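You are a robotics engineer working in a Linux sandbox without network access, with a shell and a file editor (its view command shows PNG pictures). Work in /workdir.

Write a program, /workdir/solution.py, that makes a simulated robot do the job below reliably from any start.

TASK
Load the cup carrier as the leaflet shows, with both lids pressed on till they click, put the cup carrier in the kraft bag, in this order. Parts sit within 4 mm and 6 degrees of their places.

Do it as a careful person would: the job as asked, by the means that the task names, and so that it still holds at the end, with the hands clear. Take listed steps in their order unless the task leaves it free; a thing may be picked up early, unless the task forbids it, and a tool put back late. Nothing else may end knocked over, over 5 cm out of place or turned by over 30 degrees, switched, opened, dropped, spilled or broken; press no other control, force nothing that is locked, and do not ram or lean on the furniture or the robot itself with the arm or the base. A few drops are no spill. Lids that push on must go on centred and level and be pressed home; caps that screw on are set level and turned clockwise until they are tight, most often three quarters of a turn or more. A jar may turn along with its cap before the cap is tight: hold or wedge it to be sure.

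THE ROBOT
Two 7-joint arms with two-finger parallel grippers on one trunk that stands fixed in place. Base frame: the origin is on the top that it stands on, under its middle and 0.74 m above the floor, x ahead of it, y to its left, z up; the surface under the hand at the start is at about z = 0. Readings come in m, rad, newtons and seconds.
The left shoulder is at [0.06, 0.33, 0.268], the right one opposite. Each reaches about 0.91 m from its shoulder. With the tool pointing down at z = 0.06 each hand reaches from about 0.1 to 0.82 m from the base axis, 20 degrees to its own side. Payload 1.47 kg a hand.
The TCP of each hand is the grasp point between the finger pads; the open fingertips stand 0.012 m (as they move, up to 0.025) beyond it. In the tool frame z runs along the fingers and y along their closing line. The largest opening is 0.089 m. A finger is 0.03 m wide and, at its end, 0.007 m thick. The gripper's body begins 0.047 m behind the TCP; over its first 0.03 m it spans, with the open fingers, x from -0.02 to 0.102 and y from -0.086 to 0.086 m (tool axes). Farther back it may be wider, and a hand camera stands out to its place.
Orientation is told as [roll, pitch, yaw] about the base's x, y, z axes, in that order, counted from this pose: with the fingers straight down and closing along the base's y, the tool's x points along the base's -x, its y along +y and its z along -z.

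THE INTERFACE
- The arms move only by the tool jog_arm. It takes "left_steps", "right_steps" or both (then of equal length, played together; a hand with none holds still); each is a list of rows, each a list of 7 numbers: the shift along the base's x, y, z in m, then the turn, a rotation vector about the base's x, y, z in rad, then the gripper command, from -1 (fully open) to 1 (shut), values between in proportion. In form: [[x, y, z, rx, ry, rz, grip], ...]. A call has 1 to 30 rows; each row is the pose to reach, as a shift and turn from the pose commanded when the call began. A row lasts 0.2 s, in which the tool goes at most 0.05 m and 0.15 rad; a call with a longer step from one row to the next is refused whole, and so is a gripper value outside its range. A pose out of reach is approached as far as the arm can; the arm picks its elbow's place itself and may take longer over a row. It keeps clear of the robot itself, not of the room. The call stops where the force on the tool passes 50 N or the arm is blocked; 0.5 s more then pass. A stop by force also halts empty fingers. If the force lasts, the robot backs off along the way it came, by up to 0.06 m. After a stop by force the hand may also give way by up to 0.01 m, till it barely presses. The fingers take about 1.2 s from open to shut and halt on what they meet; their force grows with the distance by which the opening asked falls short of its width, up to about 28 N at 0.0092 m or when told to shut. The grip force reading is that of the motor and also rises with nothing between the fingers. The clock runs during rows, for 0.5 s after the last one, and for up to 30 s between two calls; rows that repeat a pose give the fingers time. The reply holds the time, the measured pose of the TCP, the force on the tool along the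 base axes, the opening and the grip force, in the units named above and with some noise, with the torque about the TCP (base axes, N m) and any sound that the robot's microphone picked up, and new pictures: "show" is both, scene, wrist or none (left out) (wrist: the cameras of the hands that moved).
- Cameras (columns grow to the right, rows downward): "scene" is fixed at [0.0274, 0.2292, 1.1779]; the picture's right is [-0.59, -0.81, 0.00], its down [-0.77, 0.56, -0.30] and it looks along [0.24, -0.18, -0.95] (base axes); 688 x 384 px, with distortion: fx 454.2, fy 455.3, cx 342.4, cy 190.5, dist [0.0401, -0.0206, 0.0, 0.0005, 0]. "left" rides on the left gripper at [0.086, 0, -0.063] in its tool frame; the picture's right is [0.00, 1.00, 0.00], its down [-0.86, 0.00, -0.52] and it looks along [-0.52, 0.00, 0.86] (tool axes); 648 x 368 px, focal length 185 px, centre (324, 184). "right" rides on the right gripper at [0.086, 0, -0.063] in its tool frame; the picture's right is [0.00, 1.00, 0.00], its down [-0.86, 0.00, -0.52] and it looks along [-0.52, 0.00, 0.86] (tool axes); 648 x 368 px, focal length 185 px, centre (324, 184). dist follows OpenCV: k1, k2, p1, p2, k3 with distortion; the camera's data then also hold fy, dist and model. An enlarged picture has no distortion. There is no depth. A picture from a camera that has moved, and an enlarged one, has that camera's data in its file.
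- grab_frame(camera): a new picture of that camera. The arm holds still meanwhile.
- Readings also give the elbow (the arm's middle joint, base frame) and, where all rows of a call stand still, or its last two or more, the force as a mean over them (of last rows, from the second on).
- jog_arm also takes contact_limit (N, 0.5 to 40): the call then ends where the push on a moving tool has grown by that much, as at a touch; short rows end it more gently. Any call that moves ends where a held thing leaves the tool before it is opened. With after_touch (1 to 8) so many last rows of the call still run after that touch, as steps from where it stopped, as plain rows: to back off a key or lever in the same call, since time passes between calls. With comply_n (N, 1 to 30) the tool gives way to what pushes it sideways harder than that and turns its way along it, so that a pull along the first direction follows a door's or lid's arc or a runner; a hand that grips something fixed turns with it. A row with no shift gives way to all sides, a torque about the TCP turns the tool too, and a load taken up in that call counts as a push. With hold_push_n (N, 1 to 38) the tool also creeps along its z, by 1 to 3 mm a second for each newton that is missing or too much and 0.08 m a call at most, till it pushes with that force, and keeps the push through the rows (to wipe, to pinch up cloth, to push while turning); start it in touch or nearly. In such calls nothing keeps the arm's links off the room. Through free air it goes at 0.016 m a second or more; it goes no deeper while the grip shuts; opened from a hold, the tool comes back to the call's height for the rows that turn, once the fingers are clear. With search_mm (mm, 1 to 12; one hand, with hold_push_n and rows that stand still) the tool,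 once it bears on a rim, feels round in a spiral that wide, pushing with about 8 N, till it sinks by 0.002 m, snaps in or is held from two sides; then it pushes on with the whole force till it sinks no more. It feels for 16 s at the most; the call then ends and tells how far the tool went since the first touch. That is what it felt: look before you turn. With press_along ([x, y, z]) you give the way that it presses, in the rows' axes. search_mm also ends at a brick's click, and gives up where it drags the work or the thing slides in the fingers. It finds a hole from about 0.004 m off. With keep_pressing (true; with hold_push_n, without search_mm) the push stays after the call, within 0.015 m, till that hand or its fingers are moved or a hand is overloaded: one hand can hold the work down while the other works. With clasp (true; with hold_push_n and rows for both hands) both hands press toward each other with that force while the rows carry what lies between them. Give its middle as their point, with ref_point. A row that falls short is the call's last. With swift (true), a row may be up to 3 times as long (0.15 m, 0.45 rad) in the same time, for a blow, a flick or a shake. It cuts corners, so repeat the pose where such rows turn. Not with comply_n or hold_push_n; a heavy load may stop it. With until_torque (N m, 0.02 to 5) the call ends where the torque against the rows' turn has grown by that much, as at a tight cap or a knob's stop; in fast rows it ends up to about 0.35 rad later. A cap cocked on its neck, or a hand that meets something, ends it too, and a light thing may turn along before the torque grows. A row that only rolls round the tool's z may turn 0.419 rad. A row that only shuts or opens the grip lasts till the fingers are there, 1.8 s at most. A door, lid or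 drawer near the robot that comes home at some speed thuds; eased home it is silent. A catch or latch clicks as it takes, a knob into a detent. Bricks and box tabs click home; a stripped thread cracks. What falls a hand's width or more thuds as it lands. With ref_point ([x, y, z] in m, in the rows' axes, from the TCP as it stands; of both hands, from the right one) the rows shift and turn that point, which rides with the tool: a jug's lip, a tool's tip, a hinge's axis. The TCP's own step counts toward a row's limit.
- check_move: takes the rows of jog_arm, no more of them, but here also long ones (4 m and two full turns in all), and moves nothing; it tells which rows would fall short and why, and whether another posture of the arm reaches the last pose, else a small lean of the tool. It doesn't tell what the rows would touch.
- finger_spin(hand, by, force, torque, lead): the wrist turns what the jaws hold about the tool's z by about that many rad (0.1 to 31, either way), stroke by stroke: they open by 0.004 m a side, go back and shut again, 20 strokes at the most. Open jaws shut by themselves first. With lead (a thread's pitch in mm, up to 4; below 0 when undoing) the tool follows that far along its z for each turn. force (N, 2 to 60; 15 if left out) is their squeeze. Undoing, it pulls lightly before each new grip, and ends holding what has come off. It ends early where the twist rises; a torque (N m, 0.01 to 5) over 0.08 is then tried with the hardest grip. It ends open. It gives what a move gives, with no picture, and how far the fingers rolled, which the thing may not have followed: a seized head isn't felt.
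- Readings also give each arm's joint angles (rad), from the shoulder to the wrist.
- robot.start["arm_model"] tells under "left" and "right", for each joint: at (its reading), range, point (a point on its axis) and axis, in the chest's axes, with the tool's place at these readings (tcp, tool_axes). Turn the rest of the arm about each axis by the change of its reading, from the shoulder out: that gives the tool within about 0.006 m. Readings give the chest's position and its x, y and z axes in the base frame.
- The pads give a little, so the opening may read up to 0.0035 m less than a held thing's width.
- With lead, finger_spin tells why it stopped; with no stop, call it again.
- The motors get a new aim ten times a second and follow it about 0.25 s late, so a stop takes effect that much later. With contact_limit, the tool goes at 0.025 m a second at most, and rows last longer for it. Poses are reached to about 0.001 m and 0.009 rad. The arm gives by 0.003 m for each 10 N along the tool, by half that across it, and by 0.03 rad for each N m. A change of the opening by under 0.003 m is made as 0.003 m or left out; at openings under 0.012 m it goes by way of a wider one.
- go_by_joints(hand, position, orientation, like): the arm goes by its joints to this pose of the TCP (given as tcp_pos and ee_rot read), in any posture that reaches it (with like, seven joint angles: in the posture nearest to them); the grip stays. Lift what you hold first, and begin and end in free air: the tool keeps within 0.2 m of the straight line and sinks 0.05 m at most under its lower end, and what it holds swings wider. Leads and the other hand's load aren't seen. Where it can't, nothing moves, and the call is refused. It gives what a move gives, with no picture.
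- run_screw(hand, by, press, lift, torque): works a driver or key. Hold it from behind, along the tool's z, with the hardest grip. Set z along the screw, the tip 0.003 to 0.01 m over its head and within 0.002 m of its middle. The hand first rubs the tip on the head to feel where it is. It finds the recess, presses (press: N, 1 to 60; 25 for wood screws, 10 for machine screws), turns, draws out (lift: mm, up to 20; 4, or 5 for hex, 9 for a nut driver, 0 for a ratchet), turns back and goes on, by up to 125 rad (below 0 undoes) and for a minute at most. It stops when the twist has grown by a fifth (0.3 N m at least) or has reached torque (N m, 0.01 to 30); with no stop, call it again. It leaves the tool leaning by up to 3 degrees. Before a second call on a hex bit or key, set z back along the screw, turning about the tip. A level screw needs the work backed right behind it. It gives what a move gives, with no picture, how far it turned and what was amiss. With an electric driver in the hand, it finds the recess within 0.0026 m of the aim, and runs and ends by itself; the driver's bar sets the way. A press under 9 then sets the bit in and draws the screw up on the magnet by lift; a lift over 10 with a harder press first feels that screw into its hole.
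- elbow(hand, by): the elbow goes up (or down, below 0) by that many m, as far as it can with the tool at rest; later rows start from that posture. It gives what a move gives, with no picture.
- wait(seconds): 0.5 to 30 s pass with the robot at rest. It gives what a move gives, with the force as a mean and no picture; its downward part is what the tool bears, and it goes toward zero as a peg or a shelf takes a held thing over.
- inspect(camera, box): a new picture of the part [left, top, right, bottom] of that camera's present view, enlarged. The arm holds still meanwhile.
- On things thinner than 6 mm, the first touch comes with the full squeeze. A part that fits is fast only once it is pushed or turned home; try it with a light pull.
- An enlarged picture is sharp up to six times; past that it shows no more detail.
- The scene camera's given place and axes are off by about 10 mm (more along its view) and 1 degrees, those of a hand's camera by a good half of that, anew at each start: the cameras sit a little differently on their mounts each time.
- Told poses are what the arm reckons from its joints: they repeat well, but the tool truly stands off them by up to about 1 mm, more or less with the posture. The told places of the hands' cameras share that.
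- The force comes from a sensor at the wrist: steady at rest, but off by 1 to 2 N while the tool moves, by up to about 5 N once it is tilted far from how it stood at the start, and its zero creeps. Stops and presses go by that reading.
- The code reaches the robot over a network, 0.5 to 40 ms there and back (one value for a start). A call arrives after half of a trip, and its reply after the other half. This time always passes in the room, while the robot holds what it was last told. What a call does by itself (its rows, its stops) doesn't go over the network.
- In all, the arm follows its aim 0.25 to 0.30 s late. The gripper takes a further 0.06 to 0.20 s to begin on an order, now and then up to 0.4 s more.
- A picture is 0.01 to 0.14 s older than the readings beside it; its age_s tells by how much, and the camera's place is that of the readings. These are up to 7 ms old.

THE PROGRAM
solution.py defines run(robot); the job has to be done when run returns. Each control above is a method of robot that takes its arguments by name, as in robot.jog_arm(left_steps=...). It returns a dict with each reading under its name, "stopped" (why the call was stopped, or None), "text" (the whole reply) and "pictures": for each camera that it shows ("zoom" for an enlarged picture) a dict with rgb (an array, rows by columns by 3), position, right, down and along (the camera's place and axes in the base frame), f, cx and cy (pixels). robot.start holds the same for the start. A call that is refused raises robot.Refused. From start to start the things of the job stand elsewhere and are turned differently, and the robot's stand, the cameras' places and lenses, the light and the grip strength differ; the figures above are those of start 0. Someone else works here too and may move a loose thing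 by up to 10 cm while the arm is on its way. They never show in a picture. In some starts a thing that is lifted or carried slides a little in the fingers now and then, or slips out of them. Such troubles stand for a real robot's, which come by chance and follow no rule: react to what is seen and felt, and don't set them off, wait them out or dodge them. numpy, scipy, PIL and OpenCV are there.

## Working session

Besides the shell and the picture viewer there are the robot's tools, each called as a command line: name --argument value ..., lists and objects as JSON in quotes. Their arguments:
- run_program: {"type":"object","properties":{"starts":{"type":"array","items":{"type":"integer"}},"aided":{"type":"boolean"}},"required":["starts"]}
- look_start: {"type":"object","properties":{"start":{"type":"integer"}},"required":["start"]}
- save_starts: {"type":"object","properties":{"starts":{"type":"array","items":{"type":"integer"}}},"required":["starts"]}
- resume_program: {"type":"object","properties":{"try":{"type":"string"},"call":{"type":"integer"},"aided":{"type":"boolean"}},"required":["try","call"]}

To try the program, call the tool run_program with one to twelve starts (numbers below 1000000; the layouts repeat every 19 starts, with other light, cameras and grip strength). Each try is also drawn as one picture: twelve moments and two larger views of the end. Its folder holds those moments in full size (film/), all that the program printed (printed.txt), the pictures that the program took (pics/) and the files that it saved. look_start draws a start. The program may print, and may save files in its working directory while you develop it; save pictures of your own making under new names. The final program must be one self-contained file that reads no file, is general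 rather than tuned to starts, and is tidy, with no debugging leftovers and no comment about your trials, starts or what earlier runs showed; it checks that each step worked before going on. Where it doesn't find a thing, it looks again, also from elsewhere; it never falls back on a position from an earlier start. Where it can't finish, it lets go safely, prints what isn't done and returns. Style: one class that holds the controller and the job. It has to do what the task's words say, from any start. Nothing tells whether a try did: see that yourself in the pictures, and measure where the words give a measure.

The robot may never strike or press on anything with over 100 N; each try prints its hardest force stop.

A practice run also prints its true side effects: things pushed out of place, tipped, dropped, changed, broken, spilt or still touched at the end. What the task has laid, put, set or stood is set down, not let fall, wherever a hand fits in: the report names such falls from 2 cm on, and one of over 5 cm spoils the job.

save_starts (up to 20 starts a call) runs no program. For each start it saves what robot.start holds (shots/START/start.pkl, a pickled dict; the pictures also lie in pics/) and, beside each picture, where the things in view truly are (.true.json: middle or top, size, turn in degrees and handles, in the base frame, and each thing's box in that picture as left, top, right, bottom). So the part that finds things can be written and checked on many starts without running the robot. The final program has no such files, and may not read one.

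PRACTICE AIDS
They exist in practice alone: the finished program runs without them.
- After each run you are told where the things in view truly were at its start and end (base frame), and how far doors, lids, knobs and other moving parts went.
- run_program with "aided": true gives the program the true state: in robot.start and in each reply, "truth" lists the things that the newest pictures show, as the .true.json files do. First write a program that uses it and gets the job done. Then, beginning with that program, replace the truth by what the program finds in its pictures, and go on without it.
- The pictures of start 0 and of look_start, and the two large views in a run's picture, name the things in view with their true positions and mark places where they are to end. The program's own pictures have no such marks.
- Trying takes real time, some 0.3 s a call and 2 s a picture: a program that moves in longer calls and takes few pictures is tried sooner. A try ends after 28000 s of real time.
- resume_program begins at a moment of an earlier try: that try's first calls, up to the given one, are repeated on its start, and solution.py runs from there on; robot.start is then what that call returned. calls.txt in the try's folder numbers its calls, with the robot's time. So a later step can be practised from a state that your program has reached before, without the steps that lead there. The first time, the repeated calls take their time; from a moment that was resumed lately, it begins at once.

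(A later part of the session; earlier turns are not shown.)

```bash
cd /workdir && cat src/70_job.py
```

```text
    # ------------------------------------------------------------------------------ handling

    def rise(self):
        """Take the working hand straight up to where it can travel."""
        tool = self.tool(self.working)
        up = max(self.hover - tool[2, 3], headroom(self.held.kind, tool @ np.linalg.inv(self.way.tool)) if self.held else 0)
        if up > 0.002:
            self.glide(self.working, pose(Z * up) @ tool, 0.02 if self.held else 0.03)

    def check_grip(self):
        """Let the held thing follow the hand, or raise Missing if the fingers have lost it."""
        thing = self.held
        thing.frame = self.tool(self.working) @ np.linalg.inv(self.way.tool)
        if self.reply[self.working + "_grip_width"] < self.way.gripped - 0.004:
            self.held, origin = None, self.way.origin
            near = np.linalg.norm(origin.frame[:2, 3] - thing.frame[:2, 3]) < 0.05
            thing.base, thing.place = (origin.base, origin.place) if near else (None, pose(thing.frame[:3, 3] * [1, 1, 0]))
            raise Missing(thing)

    def measure_grasp(self, view):
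        """See how the held thing sits in the fingers now; it may have slid and turned between them."""
        self.check_grip()
        thing, before = self.held, self.held.frame
        views, pinch, axes = [self.close_up(view, moved(before, SKINS[thing.kind]), 20)], moved(before, self.way.point), view.tool[:3, :3]
        starts = [(3 * slide + 0.15 * abs(turn) + 0.08 * bool(slide or turn), pose(-Z * slide) @ about(pinch, axes[:, 1] * turn) @ before)
                  for slide, turn in product((0, 0.004, 0.008, 0.012), (0, -0.06, 0.06, -0.14, 0.14, -0.25, 0.25))]
        if self.fit(thing, views, 0.003, GRIPPED, axes) > 0.7 or self.fit_from(thing, starts, views, 0.003, GRIPPED, axes) > 0.22:
            self.way.tool = np.linalg.inv(thing.frame) @ view.tool
        self.check_grip()

    def approach(self, hand, way, station):
        """Bring a hand, opened for a hold, above a station; tells whether it got there."""
        self.use(hand)
        self.grip(hand, way.spread)
        self.hover = self.tool_at(hand, station.above)[0, 2, 3]
        return self.travel(hand, station.above)

    def pinch(self, thing, way):
        """Go the last stretch to a thing and shut the fingers on it; tells whether they hold it."""
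        hand = self.working
        if not self.reach(hand, steadied(thing.frame, way.point) @ way.tool):
            return False
        gripped = self.grip(hand, max(way.width - 0.011, 0))
        if abs(gripped - way.width) > 0.0045:
            self.grip(hand, way.spread)
            return False
        grasp = np.linalg.inv(self.tool(hand)) @ thing.frame
        point = moved(grasp, way.point)
        grasp = pose(-Y * point[1]) @ about(point, np.cross(grasp[:3, :3] @ way.tool[:3, 1], Y)) @ grasp
        self.way = SimpleNamespace(tool=np.linalg.inv(grasp), point=way.point, width=way.width, cost=0, gripped=gripped,
                                   origin=Thing(thing.kind, thing.place, thing.base))
        self.held, thing.base = thing, None
        return True

    def take(self, plan):
        """Pick a thing up as planned; tells whether it is in hand."""
        thing, hand, way = plan.thing, plan.hand, plan.way
        if thing.kind != "carrier":
            thing.frame = thing.frame @ np.linalg.inv(steadied(thing.frame, way.point)) @ plan.pick.tool @ np.linalg.inv(way.tool)
        if not self.approach(hand, way, plan.pick):
            return False
        self.watch(thing)
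        if not self.glide(hand, pose(Z * 0.04) @ steadied(thing.frame, way.point) @ way.tool, 0.02):
            return False
        self.watch(thing)
        if not self.pinch(thing, way):
            return False
        self.rise()
        self.check_grip()
        return True

    def hand_over(self):
        """Pass the held lid, which was upside down, to the other hand in free air; the hand that ends empty is parked."""
        lid, way, giver, taker = self.held, HOLDS["lid"][0], self.working, OTHER[self.working]
        quarter = ROUND[6 * SIDE[giver]]

        def level_with(hand, tool):
            postures, good = self.solve(hand, tool, [LEVEL])
            return good[0] and self.travel(hand, postures[0])

        if not level_with(giver, pose(MEETING, X * SIDE[giver] * np.pi / 2) @ quarter @ self.way.tool):
            return
        self.measure_grasp(self.look())
        self.held, self.working, lid.frame = None, taker, lid.frame @ quarter
        self.grip(taker, way.spread)
        near = level_with(taker, lid.frame @ pose(Z * 0.12) @ way.tool) and self.glide(taker, lid.frame @ pose(Z * 0.04) @ way.tool, 0.02)
        seen = near and self.fit(lid, [self.close_up(self.look(), moved(lid.frame, SKINS["lid"]))], 0.005, PROPPED) > SURE
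        empty = giver if seen and self.pinch(lid, way) else taker
        self.held = None
        self.grip(empty, OPEN)
        self.glide(empty, self.tool(empty) @ pose(-Z * 0.1), 0.02)
        self.use(OTHER[empty])
        self.held = lid
        self.check_grip()

    def felt(self):
        """The force and the torque on the working hand at rest."""
        self.call("wait", seconds=0.5)
        return np.array([self.reply[self.working + name] for name in ("_contact_force", "_ft_torque")])

    def lower(self, tool):
        """Let the held thing down until it bears on something; tells whether that is at this tool pose."""
        self.reach(self.working, pose(-Z * 0.0025) @ tool)
        return self.tool(self.working)[2, 3] - tool[2, 3] < 0.003

    def insert(self, tool):
        """Lower the held thing into its hole, trying a little to each side where it meets the rim; tells whether it went in."""
        for aside in NUDGES:
            self.glide(self.working, pose(aside + Z * APPROACH[self.held.kind]) @ tool, 0.01)
            if self.lower(pose(aside) @ tool):
                return True
            self.check_grip()
            if abs(self.held.frame[2, 3] - PLATE) > 0.006:
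                break
        return False

    def press_on(self, tool):
        """Ease the held lid over the rim that it meets at this tool pose and press it; tells whether it clicked.

        A lid that is centred sinks freely for a few mm. Else the torque tells on which side it has caught.
        """
        hand, rim, self.clicked = self.working, tool[2, 3], False
        for _ in range(8):
            self.reach(hand, pose(Z * 0.003) @ tool)
            if self.reply["stopped"]:
                return self.clicked
            self.glide(hand, pose(Z * 0.003) @ tool, 0.01)
            free = self.felt()
            self.glide(hand, pose(-Z * 0.0045) @ tool, 0.0015)
            force, torque = self.felt() - free
            self.check_grip()
            reached = self.tool(hand)[:3, 3]
            if reached[2] < rim - 0.0019 or self.clicked:
                break
            caught = reached + np.cross(force, torque) / max(force @ force, 1) - self.held.frame[:3, 3]
            rim, tool[:2, 3] = max(rim, reached[2]), reached[:2] + 0.001 * unit(caught[:2])
            self.jog(hand, [(0, 0, 0.007, 0, 0, 0)])
        else:
            return False
        for force in (22, 28, 34):
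            if not self.clicked:
                self.jog(hand, np.zeros((6, 6)), hold_push_n=force, press_along=[0, 0, -1])
        self.jog(hand, [(0, 0, GIVE * (self.felt() - free)[0, 2], 0, 0, 0)])
        return self.clicked

    def put(self, plan):
        """Set the held thing into its seat as planned and let go; tells whether it went in."""
        thing, hand, base = plan.thing, plan.hand, plan.seat.base
        seat = Thing(thing.kind, plan.seat.place, base)
        seat.frame = plan.place.tool @ np.linalg.inv(plan.way.tool)
        if not self.travel(hand, plan.place.above):
            return False
        self.hover = self.tool(hand)[2, 3]
        for shift in [] if seat.entry is None else seat.entry[1:3]:
            if not self.glide(hand, pose(shift) @ plan.place.tool, 0.01):
                return False
        over, points = pose(Z * (APPROACH[thing.kind] if base else 0.03)), SKINS[thing.kind]
        for _ in range(4):
            self.check_grip()
            self.measure_grasp(self.watch(base) if base else self.look())
            tool = seat.frame @ self.way.tool
            if np.linalg.norm(turn_between(plan.place.tool, tool)) > 0.1 or not self.glide(hand, over @ tool, 0.02):
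                return False
            if np.abs(moved(thing.frame, points) - moved(over @ seat.frame, points)).max() < 0.003:
                break
        pressed = thing.kind == "lid" and bool(base)
        if not (self.press_on if pressed else self.insert if seat.socketed else self.lower)(tool):
            return False
        self.check_grip()
        self.grip(hand, self.way.width + RELEASE)
        self.held, thing.base, thing.place = None, base, seat.place @ pose(-Z * 0.005 * pressed)
        self.rise()
        self.watch(thing)
        return True

    def straighten(self, straw):
        """Look closely at a straw in its hole; tells whether it stands upright. If not, pinch it along its lean."""
        seat = min(self.seats(straw), key=lambda seat: np.linalg.norm(seat.place[:3, 3] - straw.place[:3, 3]))
        leaning, straw.place = straw.place, seat.place
        plan = self.best_pick(straw, ROUND[np.abs(ROUND[:, :2, 1] @ leaning[:2, 2]) > 0.95 * lean(leaning) - 0.002])
        straw.place, upright = leaning, False
        if plan and self.approach(plan.hand, plan.way, plan.pick):
            hand, tool = plan.hand, plan.pick.tool
            seen = self.locate(straw, [self.close_up(self.look(), moved(seat.frame, SKINS["straw"]), 30)], 0.004) > SURE + 0.1
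            upright = seen and lean(straw.frame) < 0.04
            aligned = seen and not upright and abs(unit(straw.frame[:2, 2]) @ tool[:2, 1]) > 0.8
            if aligned and self.glide(hand, pose(Z * 0.04) @ tool, 0.02) and self.reach(hand, tool):
                self.grip(hand, 0)
                self.grip(hand, plan.way.spread)
        self.rise()
        return upright

    def push(self, thing):
        """Push a thing that no hand can grip to where it has more room, and raise Missing; return if there is no way."""
        plan = not thing.base and self.plan_push(thing)
        if plan:
            hand, tool = plan.hand, plan.station.tool
            self.failures.append((hand, tool))
            if self.approach(hand, plan.way, plan.station) and self.glide(hand, pose(Z * 0.08) @ tool, 0.02):
                self.watch(thing)
                if self.reach(hand, tool):
                    self.reach(hand, pose(plan.stroke) @ tool)
                    self.glide(hand, pose(-0.01 * unit(plan.stroke)) @ self.tool(hand), 0.005)
                    thing.frame = pose(plan.shift) @ thing.frame
            raise Missing(thing)

    def let_go(self):
        """Stand whatever is held on a free spot, or else let it straight down, and draw the hand back."""
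        with suppress(Missing):
            plan = self.held and self.plan_shift(self.held, list(self.picks(self.held)))
            if plan:
                self.put(plan)
        if self.held:
            self.lower(pose(-Z * self.held.frame[2, 3]) @ self.tool(self.working))
            self.grip(self.working, self.way.width + RELEASE)
            self.held = None
        self.rise()

    # ------------------------------------------------------------------------------ the job

    def seats(self, thing):
        """The free places where a thing may end."""
        if thing.kind == "carrier":
            return [Thing(thing.kind, pose((x, 0, 0.001), Z * np.pi / 2), self.all("bag")[0]) for x in (0, 0.012)]
        if thing.kind == "lid":
            seats = [Thing(thing.kind, pose(Z * 0.115), cup) for cup in self.all("cup")]
        else:
            seats = [Thing(thing.kind, pose(seat), self.all("carrier")[0]) for seat in SEATS[thing.kind]]
        if thing.kind == "cup":
            return [seats[thing.colour == "green"]]
        return [seat for seat in seats if not any(other is not thing and other.base is seat.base and
                                                  np.linalg.norm(other.place[:2, 3] - seat.place[:2, 3]) < 0.01 for other in self.things)]

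    def seated(self, thing):
        """Whether a thing is in its place. A lid is given a cup for its base only once it has clicked."""
        middle = Z * SKINS[thing.kind][:, 2].max() / 2
        leeway = 0.025 if thing.kind == "carrier" else 0.01
        return any(thing.base is seat.base and lean(thing.place) < 0.15
                   and np.linalg.norm(moved(thing.place, middle) - moved(seat.place, middle)) < leeway for seat in self.seats(thing))

    def undone(self):
        parts = [thing for kind in ORDER for thing in sorted(self.all(kind), key=lambda thing: thing.colour != "red")]
        return [part for part in parts if not self.seated(part)]

    def advance(self, part):
        """Do the next move toward seating a part."""
        thing = self.held or part
        overturned = thing.kind == "lid" and (self.way.tool[2, 2] > 0 if self.held else thing.frame[2, 2] < 0)
        plan = self.best_pick(thing) if overturned else self.next_move(part)
        if not plan:
            if not self.held:
                self.push(part)
            raise Unfinished(f"no hand can bring a {part.kind} to its place")
        if not (self.held or self.take(plan)):
            self.give_up(plan.hand, plan.pick, plan.thing)
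        if overturned:
            self.hand_over()
        elif not self.put(plan):
            self.give_up(plan.hand, plan.place, plan.seat.base)

    def give_up(self, hand, station, target):
        """Note a station that failed and raise Missing; every other time its target is to be looked for again."""
        self.failures.append((hand, station.tool))
        raise Missing(target) if target and len(self.failures) % 2 == 0 else Missing()

    def recover(self, part, missing):
        """Draw back and look for the things that were not where they had been."""
        while missing:
            try:
                self.rise()
                thing = missing.pop(0)
                if not self.find_again(thing) and not thing.base and (thing is part or thing.kind in ("carrier", "bag")):
                    raise Unfinished(f"a {thing.kind} is nowhere to be seen")
            except Missing as more:
                missing += more.args
        self.rise()

    def pack(self):
        self.survey()
        tries = Counter()
        while self.undone():
            part = self.undone()[0]
            if not tries[part]:
                self.vouched, self.failures = [], []
            tries[part] += 1
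            if tries[part] > 14:
                raise Unfinished(f"a {part.kind} does not go into its place")
            try:
                self.advance(part)
            except Missing as missing:
                self.recover(part, list(missing.args))
        for straw in self.all("straw"):
            if not any(self.straighten(straw) for _ in range(7)):
                print("A straw was not seen to stand upright in its hole.")

    def work(self):
        try:
            self.pack()
        except (Unfinished, self.robot.Refused) as reason:
            self.let_go()
            left = [part.kind for part in self.undone()] if self.ground else ORDER
            print(f"Stopped, since {reason}. Not in place: {', '.join(left)}.")
        self.park(self.working)


def run(robot):
    Packer(robot).work()
```

```bash
cd /workdir && cat src/40_plan.py src/50_see.py
```

```text
    # ------------------------------------------------------------------------------ planning

    @staticmethod
    def hand_room(tools, opening, rise, solids):
        """For each tool pose, the least gap between the hand and the solids on its way straight up."""
        cloud = np.vstack([HAND_SKIN, skin(fingers(opening), 0.012)])
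        near = [solid for solid in solids if distance(tools[0, :3, 3] + np.outer((0, 0.1, 0.2), Z), [solid]).min() < 0.3]
        points = cloud @ np.swapaxes(tools[:, :3, :3], 1, 2) + tools[:, None, :3, 3]
        gaps = [distance(points + Z * up, near).min(1) for up in np.linspace(0, rise, 4) ** 2 / rise]
        return np.min(gaps + [points[:, :len(HAND_SKIN), 2].min(1)], 0)

    def station(self, hand, thing, frames, way, opening, solids, path=None):
        """The best tool pose for holding a thing in one of these frames and the posture above it, or None.

        The tool comes straight down, unless a path of shifts from that pose is given. The margin runs
        from 0, where something only just clears, to 1, where all has ample room.
        """
        arm, tools, rise = self.arms[hand], frames @ way.tool, max(headroom(thing.kind, frames[0]), 0.05)
        tips = tools[:, 2, 3] + (tools[:, 2, :3] @ skin(fingers(opening), 0.1).T).min(1)
        tools = tools[(np.abs(tools[:, 2, 1]) < 0.3) & (tools[:, 2, 2] < 0.05) & (tips > -0.0005)]
        offset = frames[0, :3, 3] - arm.shoulder
        if not len(tools) or np.hypot(*offset[:2]) > 0.72 + 0.25 * np.hypot(*tools[0, :2, 2]):
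            return None
        # The fingers come as close to what a lying thing rests on as the thing's own underside.
        margin = np.minimum((self.hand_room(pose(Z * 0.004 * (lean(frames[0]) > 1)) @ tools, opening, rise, solids) - 0.003) / 0.012, 1)
        for side, tool in self.failures:
            alike = (np.linalg.norm(tools[:, :3, 3] - tool[:3, 3], axis=1) < 0.03) & (np.linalg.norm(turn_between(tool, tools), axis=1) < 0.5)
            margin = np.where(alike & (side == hand), margin / 3 - 0.05, margin)
        seeds = [[-SIDE[hand] * np.arctan2(offset[1], offset[0]) - swivel, -0.3, swivel, 1.9, 0, 1.5, roll]
                 for swivel, roll in ((0, -1.6), (0, 1.6), (0.6, -1.5), (-0.6, -1.5), (0.6, 1.5), (-0.6, 1.5))]
        tools, margin = np.repeat(tools, len(seeds), 0), np.repeat(margin, len(seeds))
        postures = above = np.resize(seeds, (len(tools), 7))
        load = self.load_beads(thing, way) - [0, 0, 0, 0.025]
        for step, shift in enumerate(np.linspace(Z * rise, 0, 5) if path is None else path):
            keep = margin > 0
            if not keep.any():
                return None
            tools, margin, above = tools[keep], margin[keep], above[keep]
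            postures, good = self.solve(hand, pose(shift) @ tools, postures[keep], 6 if step else 25)
            if not step:
                above = postures
            slack = np.minimum(np.minimum(postures - arm.low, arm.high - postures).min(1), postures[:, 3] - 0.5)
            gaps = np.minimum(self.robot_gap(hand, postures, opening, load, arm.other),
                              self.room_gap(hand, postures, opening, solids + [TABLE], last_link=6))
            margin = np.min([margin, np.where(good, (slack - 0.05) / 0.15, -1), (gaps - 0.017) / 0.025], 0)
        merit = np.sqrt(np.maximum(margin, 0)) - 0.1 * np.abs(above[:, [2, 4]]).sum(1) - 0.01 * np.abs(above[:, 6])
        best = np.argmax(merit - (margin <= 0))
        return SimpleNamespace(margin=margin[best], merit=merit[best], tool=tools[best], above=above[best]) if margin[best] > 0 else None

    def picks(self, thing, spins=None):
        """The hands, holds and stations that can take a thing up, plainest holds first."""
        if thing is self.held:
            yield self.working, self.way, SimpleNamespace(merit=1, margin=1)
            return
        solids = self.obstacles(thing)
        spins = SPINS.get(thing.kind, ROUND)[:1 if thing.kind == "carrier" else None] if spins is None else spins
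        if thing.kind in REVERSIBLE and lean(thing.frame) > 1.3:
            spins = np.concatenate([spins, spins @ about(Z * REVERSIBLE[thing.kind] / 2, X * np.pi)])
        frames = steadied(thing.frame, HOLDS[thing.kind][0].point) @ spins
        for way in HOLDS[thing.kind] if lean(thing.frame) < 0.85 else SIDE_HOLDS.get(thing.kind, []):
            for hand in (self.working, OTHER[self.working]):
                pick = self.station(hand, thing, frames, way, way.spread, solids)
                if pick:
                    yield hand, way, pick

    def best_pick(self, thing, spins=None):
        """A plan only to grip a thing, or None."""
        plans = [SimpleNamespace(thing=thing, hand=hand, way=way, pick=pick) for hand, way, pick in self.picks(thing, spins)]
        return max(plans, key=lambda plan: plan.pick.merit - plan.way.cost + 0.2 * (plan.hand == self.working), default=None)

    def plan(self, thing, seats, picks, spins=None):
        """The best of these picks that also brings the thing to one of the seats, or None."""
        solids, best = self.obstacles(thing, any(seat.entry is not None for seat in seats)), None
        spins = SPINS.get(thing.kind, ROUND) if spins is None else spins
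        for hand, way, pick in picks:
            handicap = way.cost + 0.1 * (hand != self.working)
            if best and best.merit > 0.95 - way.cost:
                break
            for seat in seats:
                if not best or pick.merit - handicap > best.merit:
                    place = self.station(hand, thing, seat.frame @ spins, way, way.width + RELEASE, solids, seat.entry)
                    merit = place and 0.75 * min(pick.merit, place.merit) + 0.25 * max(pick.merit, place.merit) - handicap
                    if place and (not best or merit > best.merit):
                        best = SimpleNamespace(merit=merit, margin=min(pick.margin, place.margin), thing=thing, hand=hand,
                                               way=way, pick=pick, place=place, seat=seat)
        return best

    def feet(self):
        """The solids on which the arms and the mast stand."""
        spots = [(arm.shoulder * [1, 1, 0], 0.065) for arm in self.arms.values()] + [(-0.01 * X, 0.04)]
        return [solid for spot, radius in spots for solid in placed(pose(spot), [post(radius, -0.1, 0.4)])]

    def clutter(self, thing):
        """All that takes up room on the table but this thing, the robot included."""
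        bag = placed(self.all("bag")[0].frame, [block((-0.09, 0.09), (-0.13, 0.13), (0, 0.15))])
        return self.obstacles(thing) + self.feet() + bag + [block((-0.15, 0.06), (-0.05, 0.05), (0, 0.4))]

    def free_spots(self, thing, hand):
        """Frames on the table where a thing has room and this hand can work on it, the roomiest first."""
        grid = np.stack(np.meshgrid(np.arange(-0.2, 0.7, 0.02), np.arange(-0.8, 0.8, 0.02), [0]), -1).reshape(-1, 3)
        grid = grid[self.ground.find_simplex(grid[:, :2]) >= 0]
        spins, probes = ROUND[:1], np.array([(0, 0, 0.01, 0.06), (0, 0, 0.2, 0.08)])
        if thing.kind == "carrier":
            spins, probes = ROUND, np.array([(x, y, 0.01, 0.03) for x in np.linspace(-0.08, 0.08, 6) for y in (-0.04, 0, 0.04)]
                                            + [(x, y, 0.2, 0.08) for x in (-0.07, 0, 0.07) for y in (-0.02, 0.05)])
        frames = np.array([pose(point) @ spins for point in grid]).reshape(-1, 4, 4)
        points = probes[:, :3] @ np.swapaxes(frames[:, :3, :3], 1, 2) + frames[:, None, :3, 3]
        room = (distance(points, self.clutter(thing)) - probes[:, 3]).min(1)
        reach = {side: np.linalg.norm(frames[:, :2, 3] - arm.shoulder[:2], axis=1) for side, arm in self.arms.items()}
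        merit = np.minimum(room, 0.03) - 0.1 * np.abs(reach[hand] - 0.38) - 0.05 * np.maximum(reach[OTHER[hand]] - 0.55, 0)
        merit[room < 0] = -np.inf
        while np.isfinite(merit.max()):
            frame = frames[np.argmax(merit)]
            yield frame
            merit[(np.linalg.norm(frames[:, :2, 3] - frame[:2, 3], axis=1) < 0.06) & (frames[:, :3, 0] @ frame[:3, 0] > 0.8)] = -np.inf

    def plan_shift(self, thing, picks, part=None, lying=False):
        """A plan that brings a thing to a free spot, or None.

        If a part is given, it has to be one after which that part can be loaded, or stood up if it is laid down.
        """
        with thing.imagined(pose(-Z)):
            wanted = picks if part in (None, thing) or not picks else list(self.picks(part))
        spots = islice(self.free_spots(thing, max(wanted, key=lambda pick: pick[2].merit)[0]), 5 if lying else 14) if wanted else ()
        for spot, rest in product(spots, ROUND[::4] @ FALLEN[thing.kind][0][0] if lying else ROUND[:1]):
            shift = self.plan(thing, [Thing(thing.kind, spot @ rest)], picks, ROUND[:1 if thing.kind == "carrier" else None])
            if shift and part:
                with thing.imagined(shift.place.tool @ np.linalg.inv(shift.way.tool)):
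                    then = self.plan(part, self.seats(part) + [Thing(part.kind, spot)] * (lying and part.kind != "straw"), self.picks(part))
            if shift and (not part or then and then.margin > 0.1):
                return shift
        return None

    def moves(self, part):
        """Plans that seat a part, then such that shift it, the carrier or a neighbour so that it can be seated."""
        thing, carrier = self.held or part, self.all("carrier")[0]
        if thing is part:
            yield self.plan(part, self.seats(part), self.picks(part))
        picks, fallen = list(self.picks(thing)), lean(thing.frame) > 0.15
        if picks and not (self.held or fallen or part is carrier):
            yield self.plan_shift(carrier, list(self.picks(carrier)), part)
        if thing.kind != "straw":
            yield self.plan_shift(thing, picks, part)
            yield (fallen or self.held) and self.plan_shift(thing, picks)
        if fallen and thing.kind in SIDE_HOLDS:
            yield self.plan_shift(thing, picks, thing, lying=True)
        for other in [] if self.held else self.things:
            if other.kind in HOLDS and other is not part and not other.base and np.linalg.norm(other.frame[:2, 3] - part.frame[:2, 3]) < 0.25:
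                yield self.plan_shift(other, list(self.picks(other)), part)

    def plan_push(self, thing):
        """The hand, its way and station, and the shift by which shut fingers can push a thing to a roomier place; or None."""
        points, clutter, solids = moved(thing.frame, SKINS[thing.kind]), self.clutter(thing), self.obstacles(thing)
        middle, centre = points.mean(0) * [1, 1, 0], self.ground.points.mean(0)

        def merit(shift):
            reach = min(np.linalg.norm((middle + shift - arm.shoulder)[:2]) for arm in self.arms.values())
            return min(distance(middle + shift + Z * 0.02, clutter), 0.1) - 0.4 * max(abs(reach - 0.43) - 0.12, 0) - 0.05 * np.linalg.norm(shift)

        for shift in sorted(np.vstack([length * ROUND[:, :3, 0] for length in (0.05, 0.1)]), key=merit, reverse=True):
            free = distance(points + np.linspace(0, shift, 6)[:, None], clutter).min(1)
            inward = self.ground.find_simplex((middle + shift)[:2]) >= 0 or shift[:2] @ unit(centre - middle[:2]) > 0.03
            if not inward or free.min() < min(free[0], 0.004) - 0.001:
                continue
            ray = middle + Z * 0.005 - np.outer(np.arange(0, 0.15, 0.003), unit(shift))
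            start = ray[np.argmax(distance(ray, placed(thing.frame, SOLIDS[thing.kind])) > 0.022)] * [1, 1, 0]
            stroke = shift + 0.015 * unit(shift)
            swept = [solid for share in (0, 0.5, 1) for solid in placed(pose(-share * stroke), solids)] + placed(thing.frame, SOLIDS[thing.kind])
            for way, hand in product(PUSHES, (self.working, OTHER[self.working])):
                station = self.station(hand, thing, pose(start) @ ROUND, way, 0, swept, [Z * 0.27, Z * 0.14, Z * 0, stroke / 2, stroke])
                if station:
                    return SimpleNamespace(hand=hand, way=way, station=station, stroke=stroke, shift=shift)
        return None

    def next_move(self, part):
        """The first move toward seating a part that has some room to spare, else the first of all, else None."""
        first = None
        for plan in filter(None, self.moves(part)):
            if self.held or plan.margin > 0.08:
                return plan
            first = first or plan
        return first

    # ------------------------------------------------------------------------------ cameras

    def camera(self, view):
        mount = self.mounts[view.hand]
        return view.told @ pose(mount[:3], mount[3:])

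    def project(self, view, points):
        """Pixels and depths of points."""
        camera = self.camera(view)
        local = (points - camera[:3, 3]) @ camera[:3, :3]
        return view.focal * local[..., :2] / np.maximum(local[..., 2:], 1e-3) + view.centre, local[..., 2]

    def calibrate(self, hand, views):
        """Find how a camera truly sits on its hand: the rays to a feature in two pictures have to meet."""
        sift, matcher, pairs = cv2.SIFT_create(500, contrastThreshold=0.015, enable_precise_upscale=True), cv2.BFMatcher(), []
        for view in views:
            if view.features is None:
                grey = (255 * (cv2.cvtColor(view.rgb, cv2.COLOR_RGB2GRAY) / 255) ** 0.6).astype(np.uint8)
                keys, codes = sift.detectAndCompute(grey, None)
                view.features = np.array([(*(key.pt - view.centre) / view.focal, 1) for key in keys]), codes
        for (i, one), (j, two) in combinations(enumerate(view.features for view in views), 2):
            if min(len(one[0]), len(two[0])) > 2:
                pairs += [(i, j, *one[0][best.queryIdx], *two[0][best.trainIdx])
                          for best, second in matcher.knnMatch(one[1], two[1], k=2) if best.distance < 0.72 * second.distance]
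        pairs, told = np.array(pairs).reshape(-1, 8), np.array([view.told for view in views])
        pairs = pairs[np.abs(pairs[:, 2:4] - pairs[:, 5:7]).max(1) > 0.02]

        def misses(mount):
            one, two = (told @ pose(mount[:3], mount[3:]))[pairs[:, :2].T.astype(int)]
            rays = [np.einsum("nij,nj->ni", camera[:, :3, :3], ray) for camera, ray in ((one, pairs[:, 2:5]), (two, pairs[:, 5:]))]
            base, normal = two[:, :3, 3] - one[:, :3, 3], np.cross(*rays)
            lines = [np.einsum("nij,ni->nj", camera[:, :3, :2], np.cross(base, ray)) for camera, ray in zip((two, one), rays)]
            depth = (np.cross(base, rays[1]) * normal).sum(1) / (normal ** 2).sum(1)
            return views[0].focal * (base * normal).sum(1) / np.linalg.norm(np.hstack(lines), axis=1), one[:, 2, 3] + depth * rays[0][:, 2]

        mount = np.zeros(6)
        miss, height = misses(mount)
        pairs = pairs[(np.abs(miss) < 20) & (height > -0.9) & (height < 0.28)]
        for scale in (5, 2, 1, 0.5):
            mount = least_squares(lambda mount: np.r_[misses(mount)[0], 40 * mount], mount, loss="cauchy", f_scale=scale, x_scale=0.01).x
        self.mounts[hand] = mount
        return np.count_nonzero(np.abs(misses(mount)[0]) < 1)

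    # ------------------------------------------------------------------------------ measuring

    def edges_in(self, view, kind, frame, others):
        """The edges that a view can show of a thing in this frame, past the other solids."""
        eye = self.camera(view)[:3, 3]
        local = moved(np.linalg.inv(frame), eye)
        edges, own = facing_edges(kind, local), SOLIDS[kind] if local[2] > 0 else []
        if kind == "napkin" and self.holds(kind):
            squeezed = self.way.tool[:3, 1]
            edges["point"] -= np.outer(edges["point"] @ squeezed, squeezed) * (1 - self.way.gripped / (self.way.width + 0.001))
        pixels, depth = self.project(view, moved(frame, edges["point"]))
        edges = edges[(depth > 0.03) & (depth < 0.6) & (np.abs(pixels - view.size / 2) < view.size / 2 - 4).all(1)]
        for solids, grown in ((placed(frame, own), -0.0052), (others + view.jaws, 0.001)):
            if len(edges):
                edges = edges[~hidden(moved(frame, edges["point"]), eye, solids, grown)]
        rays, centres = moved(frame, edges["point"]) - eye, view.body[:, :3] - eye
        nearest = np.clip(centres @ rays.T / (rays ** 2).sum(1), 0, 1)[..., None] * rays
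        return edges[(np.linalg.norm(nearest - centres[:, None], axis=2) > view.body[:, 3:]).all(0)]

    def match(self, view, edges, reach):
        """For each edge point, the nearest step in the picture across it.

        Gives how far off it is in pixels, its contrast from 0 to 1, and the pixels per m by which a
        shift of the point, along each base axis, moves it that way.
        """
        pixels, depth = self.project(view, edges["point"])
        axes = self.camera(view)[:3, :3]
        effect = (view.focal * axes.T[:2] - (pixels - view.centre)[:, :, None] * axes.T[2]) / depth[:, None, None]
        across = unit(np.einsum("nij,nj->ni", effect, edges["tangent"]))[:, ::-1] * [1, -1]
        across *= np.sign(np.einsum("ni,nij,nj->n", across, effect, edges["rise"]))[:, None]
        span = max(reach * view.focal / depth.mean(), 1.5)
        step = max(span / 10, 0.6)
        offsets = step * np.arange(-int(span / step) - 5, int(span / step) + 6)
        grid = (pixels[:, None] + offsets[:, None] * across[:, None]).astype(np.float32)
        along = across[:, None, ::-1].astype(np.float32) * np.float32([1, -1])
        colours = np.mean([cv2.remap(view.rgb, grid + aside * along, None, cv2.INTER_LINEAR, borderMode=cv2.BORDER_REPLICATE)
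                           for aside in (-1, 0, 1)], 0)
        slope = gaussian_filter1d(np.einsum("nkc,nc->nk", colours, edges["tone"]), 1.3, order=1) * 5 / (colours.mean((1, 2))[:, None] + 15)
        slope = np.maximum(slope, -slope * edges["flip"][:, None])
        before, middle, after = slope[:, :-2], slope[:, 1:-1], slope[:, 2:]
        merit = np.tanh(2 * middle) * (middle >= before) * (middle > after) * np.exp(-0.7 * (offsets[1:-1] / span) ** 2)
        best = np.arange(len(edges)), merit.argmax(1)
        shift = 0.5 * (after - before)[best] / np.maximum((2 * middle - before - after)[best], 1e-9)
        found = merit[best] > 0
        return (offsets[1:-1][best[1]] + step * shift) * found, np.tanh(2 * middle[best]) * found, np.einsum("ni,nij->nj", across, effect)

    @staticmethod
    def settle(effects, misses, weights, scale, leeway, offset):
        """The change that best removes the misses, outliers aside, within a leeway about an earlier value."""
        change, scale = np.zeros(len(leeway)), np.maximum(scale, 0.35)
        for ease in (3, 2, 1.4, 1, 1):
            trust = weights / (1 + ((misses - effects @ change) / (ease * scale)) ** 2) ** 2 / scale ** 2
            change = np.linalg.solve(effects.T * trust @ effects + np.diag(leeway ** -2.0), effects.T * trust @ misses - offset / leeway ** 2)
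        return change

    def sightings(self, thing, views):
        """The views that show a thing, each with the edges that it shows."""
        others = [solid for other in self.things if other is not thing for solid in placed(other.frame, SOLIDS[other.kind])]
        return [(view, edges) for view in views for edges in [self.edges_in(view, thing.kind, thing.frame, others)] if len(edges) > 4]

    def shown(self, thing, views):
        """The share of a thing's edges that the best of the views shows."""
        return max((len(edges) for _, edges in self.sightings(thing, views)), default=0) / len(EDGES[thing.kind])

    def evidence(self, frame, sightings, reach):
        """The points, misses, contrasts and effects of all edges seen of a thing in this frame."""
        parts = [(edges["point"], *self.match(view, edges, reach)) for view, own in sightings for edges in [turned(frame, own)]]
        return [np.concatenate(column) for column in zip(*parts)]

    def fit(self, thing, views, reach, leeway=STANDING, axes=np.eye(3)):
        """Move a thing to where the views show it, from at most reach away; gives how well they agree, 0 to 1.

        The leeway tells how freely it may shift along and turn about each of the axes.
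        """
        frame, total, sightings = thing.frame, np.zeros(6), self.sightings(thing, views)
        if sum(len(edges) for _, edges in sightings) < 12:
            return 0.0
        for reach in np.geomspace(reach, 0.0015, 3 + int(reach > 0.005) + int(reach > 0.015)):
            points, misses, contrasts, effects = self.evidence(frame, sightings, reach)
            pivot, density = points.mean(0), np.linalg.norm(effects, axis=1)
            effects = np.c_[effects @ axes, np.cross(points - pivot, effects) @ axes]
            change = self.settle(effects, misses, contrasts, 0.25 * reach * density, leeway, total)
            frame, total = pose(pivot + axes @ change[:3], axes @ change[3:]) @ pose(-pivot) @ frame, total + change
        thing.frame = frame
        return float(np.mean(contrasts * (np.abs(misses - effects @ change) < np.maximum(0.0012 * density, 0.8))))

    def fit_from(self, thing, starts, views, *settings):
        """Fit a thing from each of several (handicap, frame) and keep the best, not merely the most hidden; gives its score."""
        fits = []
        for handicap, thing.frame in starts:
            fits.append((self.shown(thing, views) ** 0.5, self.fit(thing, views, *settings) - handicap, thing.frame))
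        _, score, thing.frame = max(fits, key=lambda fit: fit[0] * fit[1])
        return score

    def locate(self, thing, views, reach, leeway=STANDING):
        """Fit a thing near its last frame; a straw may have tipped in its hole since."""
        starts, pivot = [(0, thing.frame)], Z * 0.025
        if thing.kind == "straw" and thing.base:
            upright = steadied(thing.frame, pivot)
            starts += [(0.02, upright)] + [(0.04, upright @ about(pivot, tip * spin[:3, 0])) for tip in (0.05, 0.09) for spin in ROUND[::2]]
        return self.fit_from(thing, starts, views, reach, SEATED if thing.socketed else leeway)

    def refine_mount(self, hand, views):
        """Correct a camera's mount by the edges of the known things."""
        effects, misses, contrasts = [], [], []
        for thing in self.things:
            for view, edges in self.sightings(thing, [view for view in views if view.hand == hand and thing.kind not in ("bag", "leaflet")]):
                points, miss, contrast, effect = self.evidence(thing.frame, [(view, edges)], 0.003)
                camera = self.camera(view)
                effects += list(-np.c_[effect @ camera[:3, :3], np.cross(points - camera[:3, 3], effect) @ camera[:3, :3]])
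                misses, contrasts = misses + list(miss), contrasts + list(contrast)
        if effects:
            self.mounts[hand] += self.settle(np.array(effects), np.array(misses), np.array(contrasts), 0.6, np.repeat([0.0003, 0.0006], 3), 0)

    # ------------------------------------------------------------------------------ searching

    def slopes(self, views, corner, cells, cell, height, tone):
        """How a tone changes along x and y on a level grid, as a mean over the views."""
        sums, x, y = np.zeros((3, *cells), np.float32), *(corner[k] + cell * np.arange(cells[k], dtype=np.float32) for k in (0, 1))
        for view in views:
            camera = self.camera(view)
            lens = np.array([[view.focal, 0, view.centre[0]], [0, view.focal, view.centre[1]], Z])
            mapping = lens @ camera[:3, :3].T @ np.c_[cell * Y, cell * X, np.r_[corner, height] - camera[:3, 3]]
            above_fingers = view.rgb[:max(int(view.centre[1] + 0.316 * view.focal), 1)]
            plane = cv2.warpPerspective(cv2.cvtColor(above_fingers, cv2.COLOR_RGB2RGBA), mapping, tuple(cells[::-1]),
                                        flags=cv2.INTER_LINEAR | cv2.WARP_INVERSE_MAP).astype(np.float32)
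            mixed = cv2.GaussianBlur(cv2.transform(plane, np.array([[*tone, 0], [1 / 3, 1 / 3, 1 / 3, 0], [0, 0, 0, 1 / 255]])), (5, 5), 0.9)
            mixed, level, inside = cv2.split(mixed)
            slope = np.array([cv2.Sobel(mixed, -1, *order) for order in ((0, 1), (1, 0))]) / (level + 15)
            rise = np.float32(camera[2, 3] - height)
            span = np.sqrt((x[:, None] - np.float32(camera[0, 3])) ** 2 + (y - np.float32(camera[1, 3])) ** 2 + rise ** 2)
            ahead = np.add.outer(mapping[2, 1] * np.arange(cells[0]), mapping[2, 0] * np.arange(cells[1])) > 0.03 - mapping[2, 2]
            weight = (cv2.erode(inside, None) > 0.999) * ahead * rise / span * np.minimum(0.35 / span, 1) ** 2
            sums[:2] += slope * (weight / np.sqrt(1 + (slope ** 2).sum(0)))
            sums[2] += weight
        return sums[:2] / (sums[2] + 0.4)

    def candidates(self, kind, views, low, high, rests):
        """Where between two corners the views look most like such a thing in each of the rests: (likeness, frame)."""
        shapes = [turned(rest, facing_edges(kind, moved(np.linalg.inv(rest), Z * 0.4)) if lean(rest) else np.concatenate(CURVES[kind][0]))
                  for rest in rests]
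        size = max(np.linalg.norm(shape["point"][:, :2], axis=1).max() for shape in shapes)
        cell = 0.002 if size < 0.09 else 0.003 if size < 0.13 else 0.006
        border, cells, fields, found = int(size / cell) + 2, ((np.array(high) - low) / cell).astype(int), {}, []
        for rest, edges in zip(rests, shapes):
            step = 0.005 if lean(rest) else 0.001
            levels = [(round(point[2] / step) * step, tuple(tone)) for point, tone in zip(edges["point"], edges["tone"])]
            for level in set(levels) - set(fields):
                fields[level] = self.slopes(views, np.subtract(low, border * cell), cells + 2 * border, cell, *level)
            best, yaws = np.zeros((2, *cells), np.float32)
            turns = 360 if lean(rest) or kind in ("carrier", "leaflet") else 180 if kind in ("stand", "bag", "napkin") else 1
            for yaw in np.radians(np.arange(0, turns, 4)):
                score, shape = np.zeros(cells, np.float32), turned(pose(turn=Z * yaw), edges)
                for (i, j), rise, level in zip(np.rint(shape["point"][:, :2] / cell).astype(int) + border, unit(shape["rise"][:, :2]), levels):
                    for slope, share in zip(fields[level], rise):
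                        cv2.scaleAdd(slope[i:i + cells[0], j:j + cells[1]], share / len(edges), score, score)
                yaws[score > best] = yaw
                best = np.maximum(best, score)
            peaks = np.argwhere((best == maximum_filter(best, int(max(size * (not lean(rest)), 0.02) / cell))) & (best > 0.02))
            found += [(best[tuple(peak)], pose((*(low + cell * peak), 0), Z * yaws[tuple(peak)]) @ rest)
                      for peak in sorted(peaks, key=lambda peak: -best[tuple(peak)])[:6]]
        return found
```

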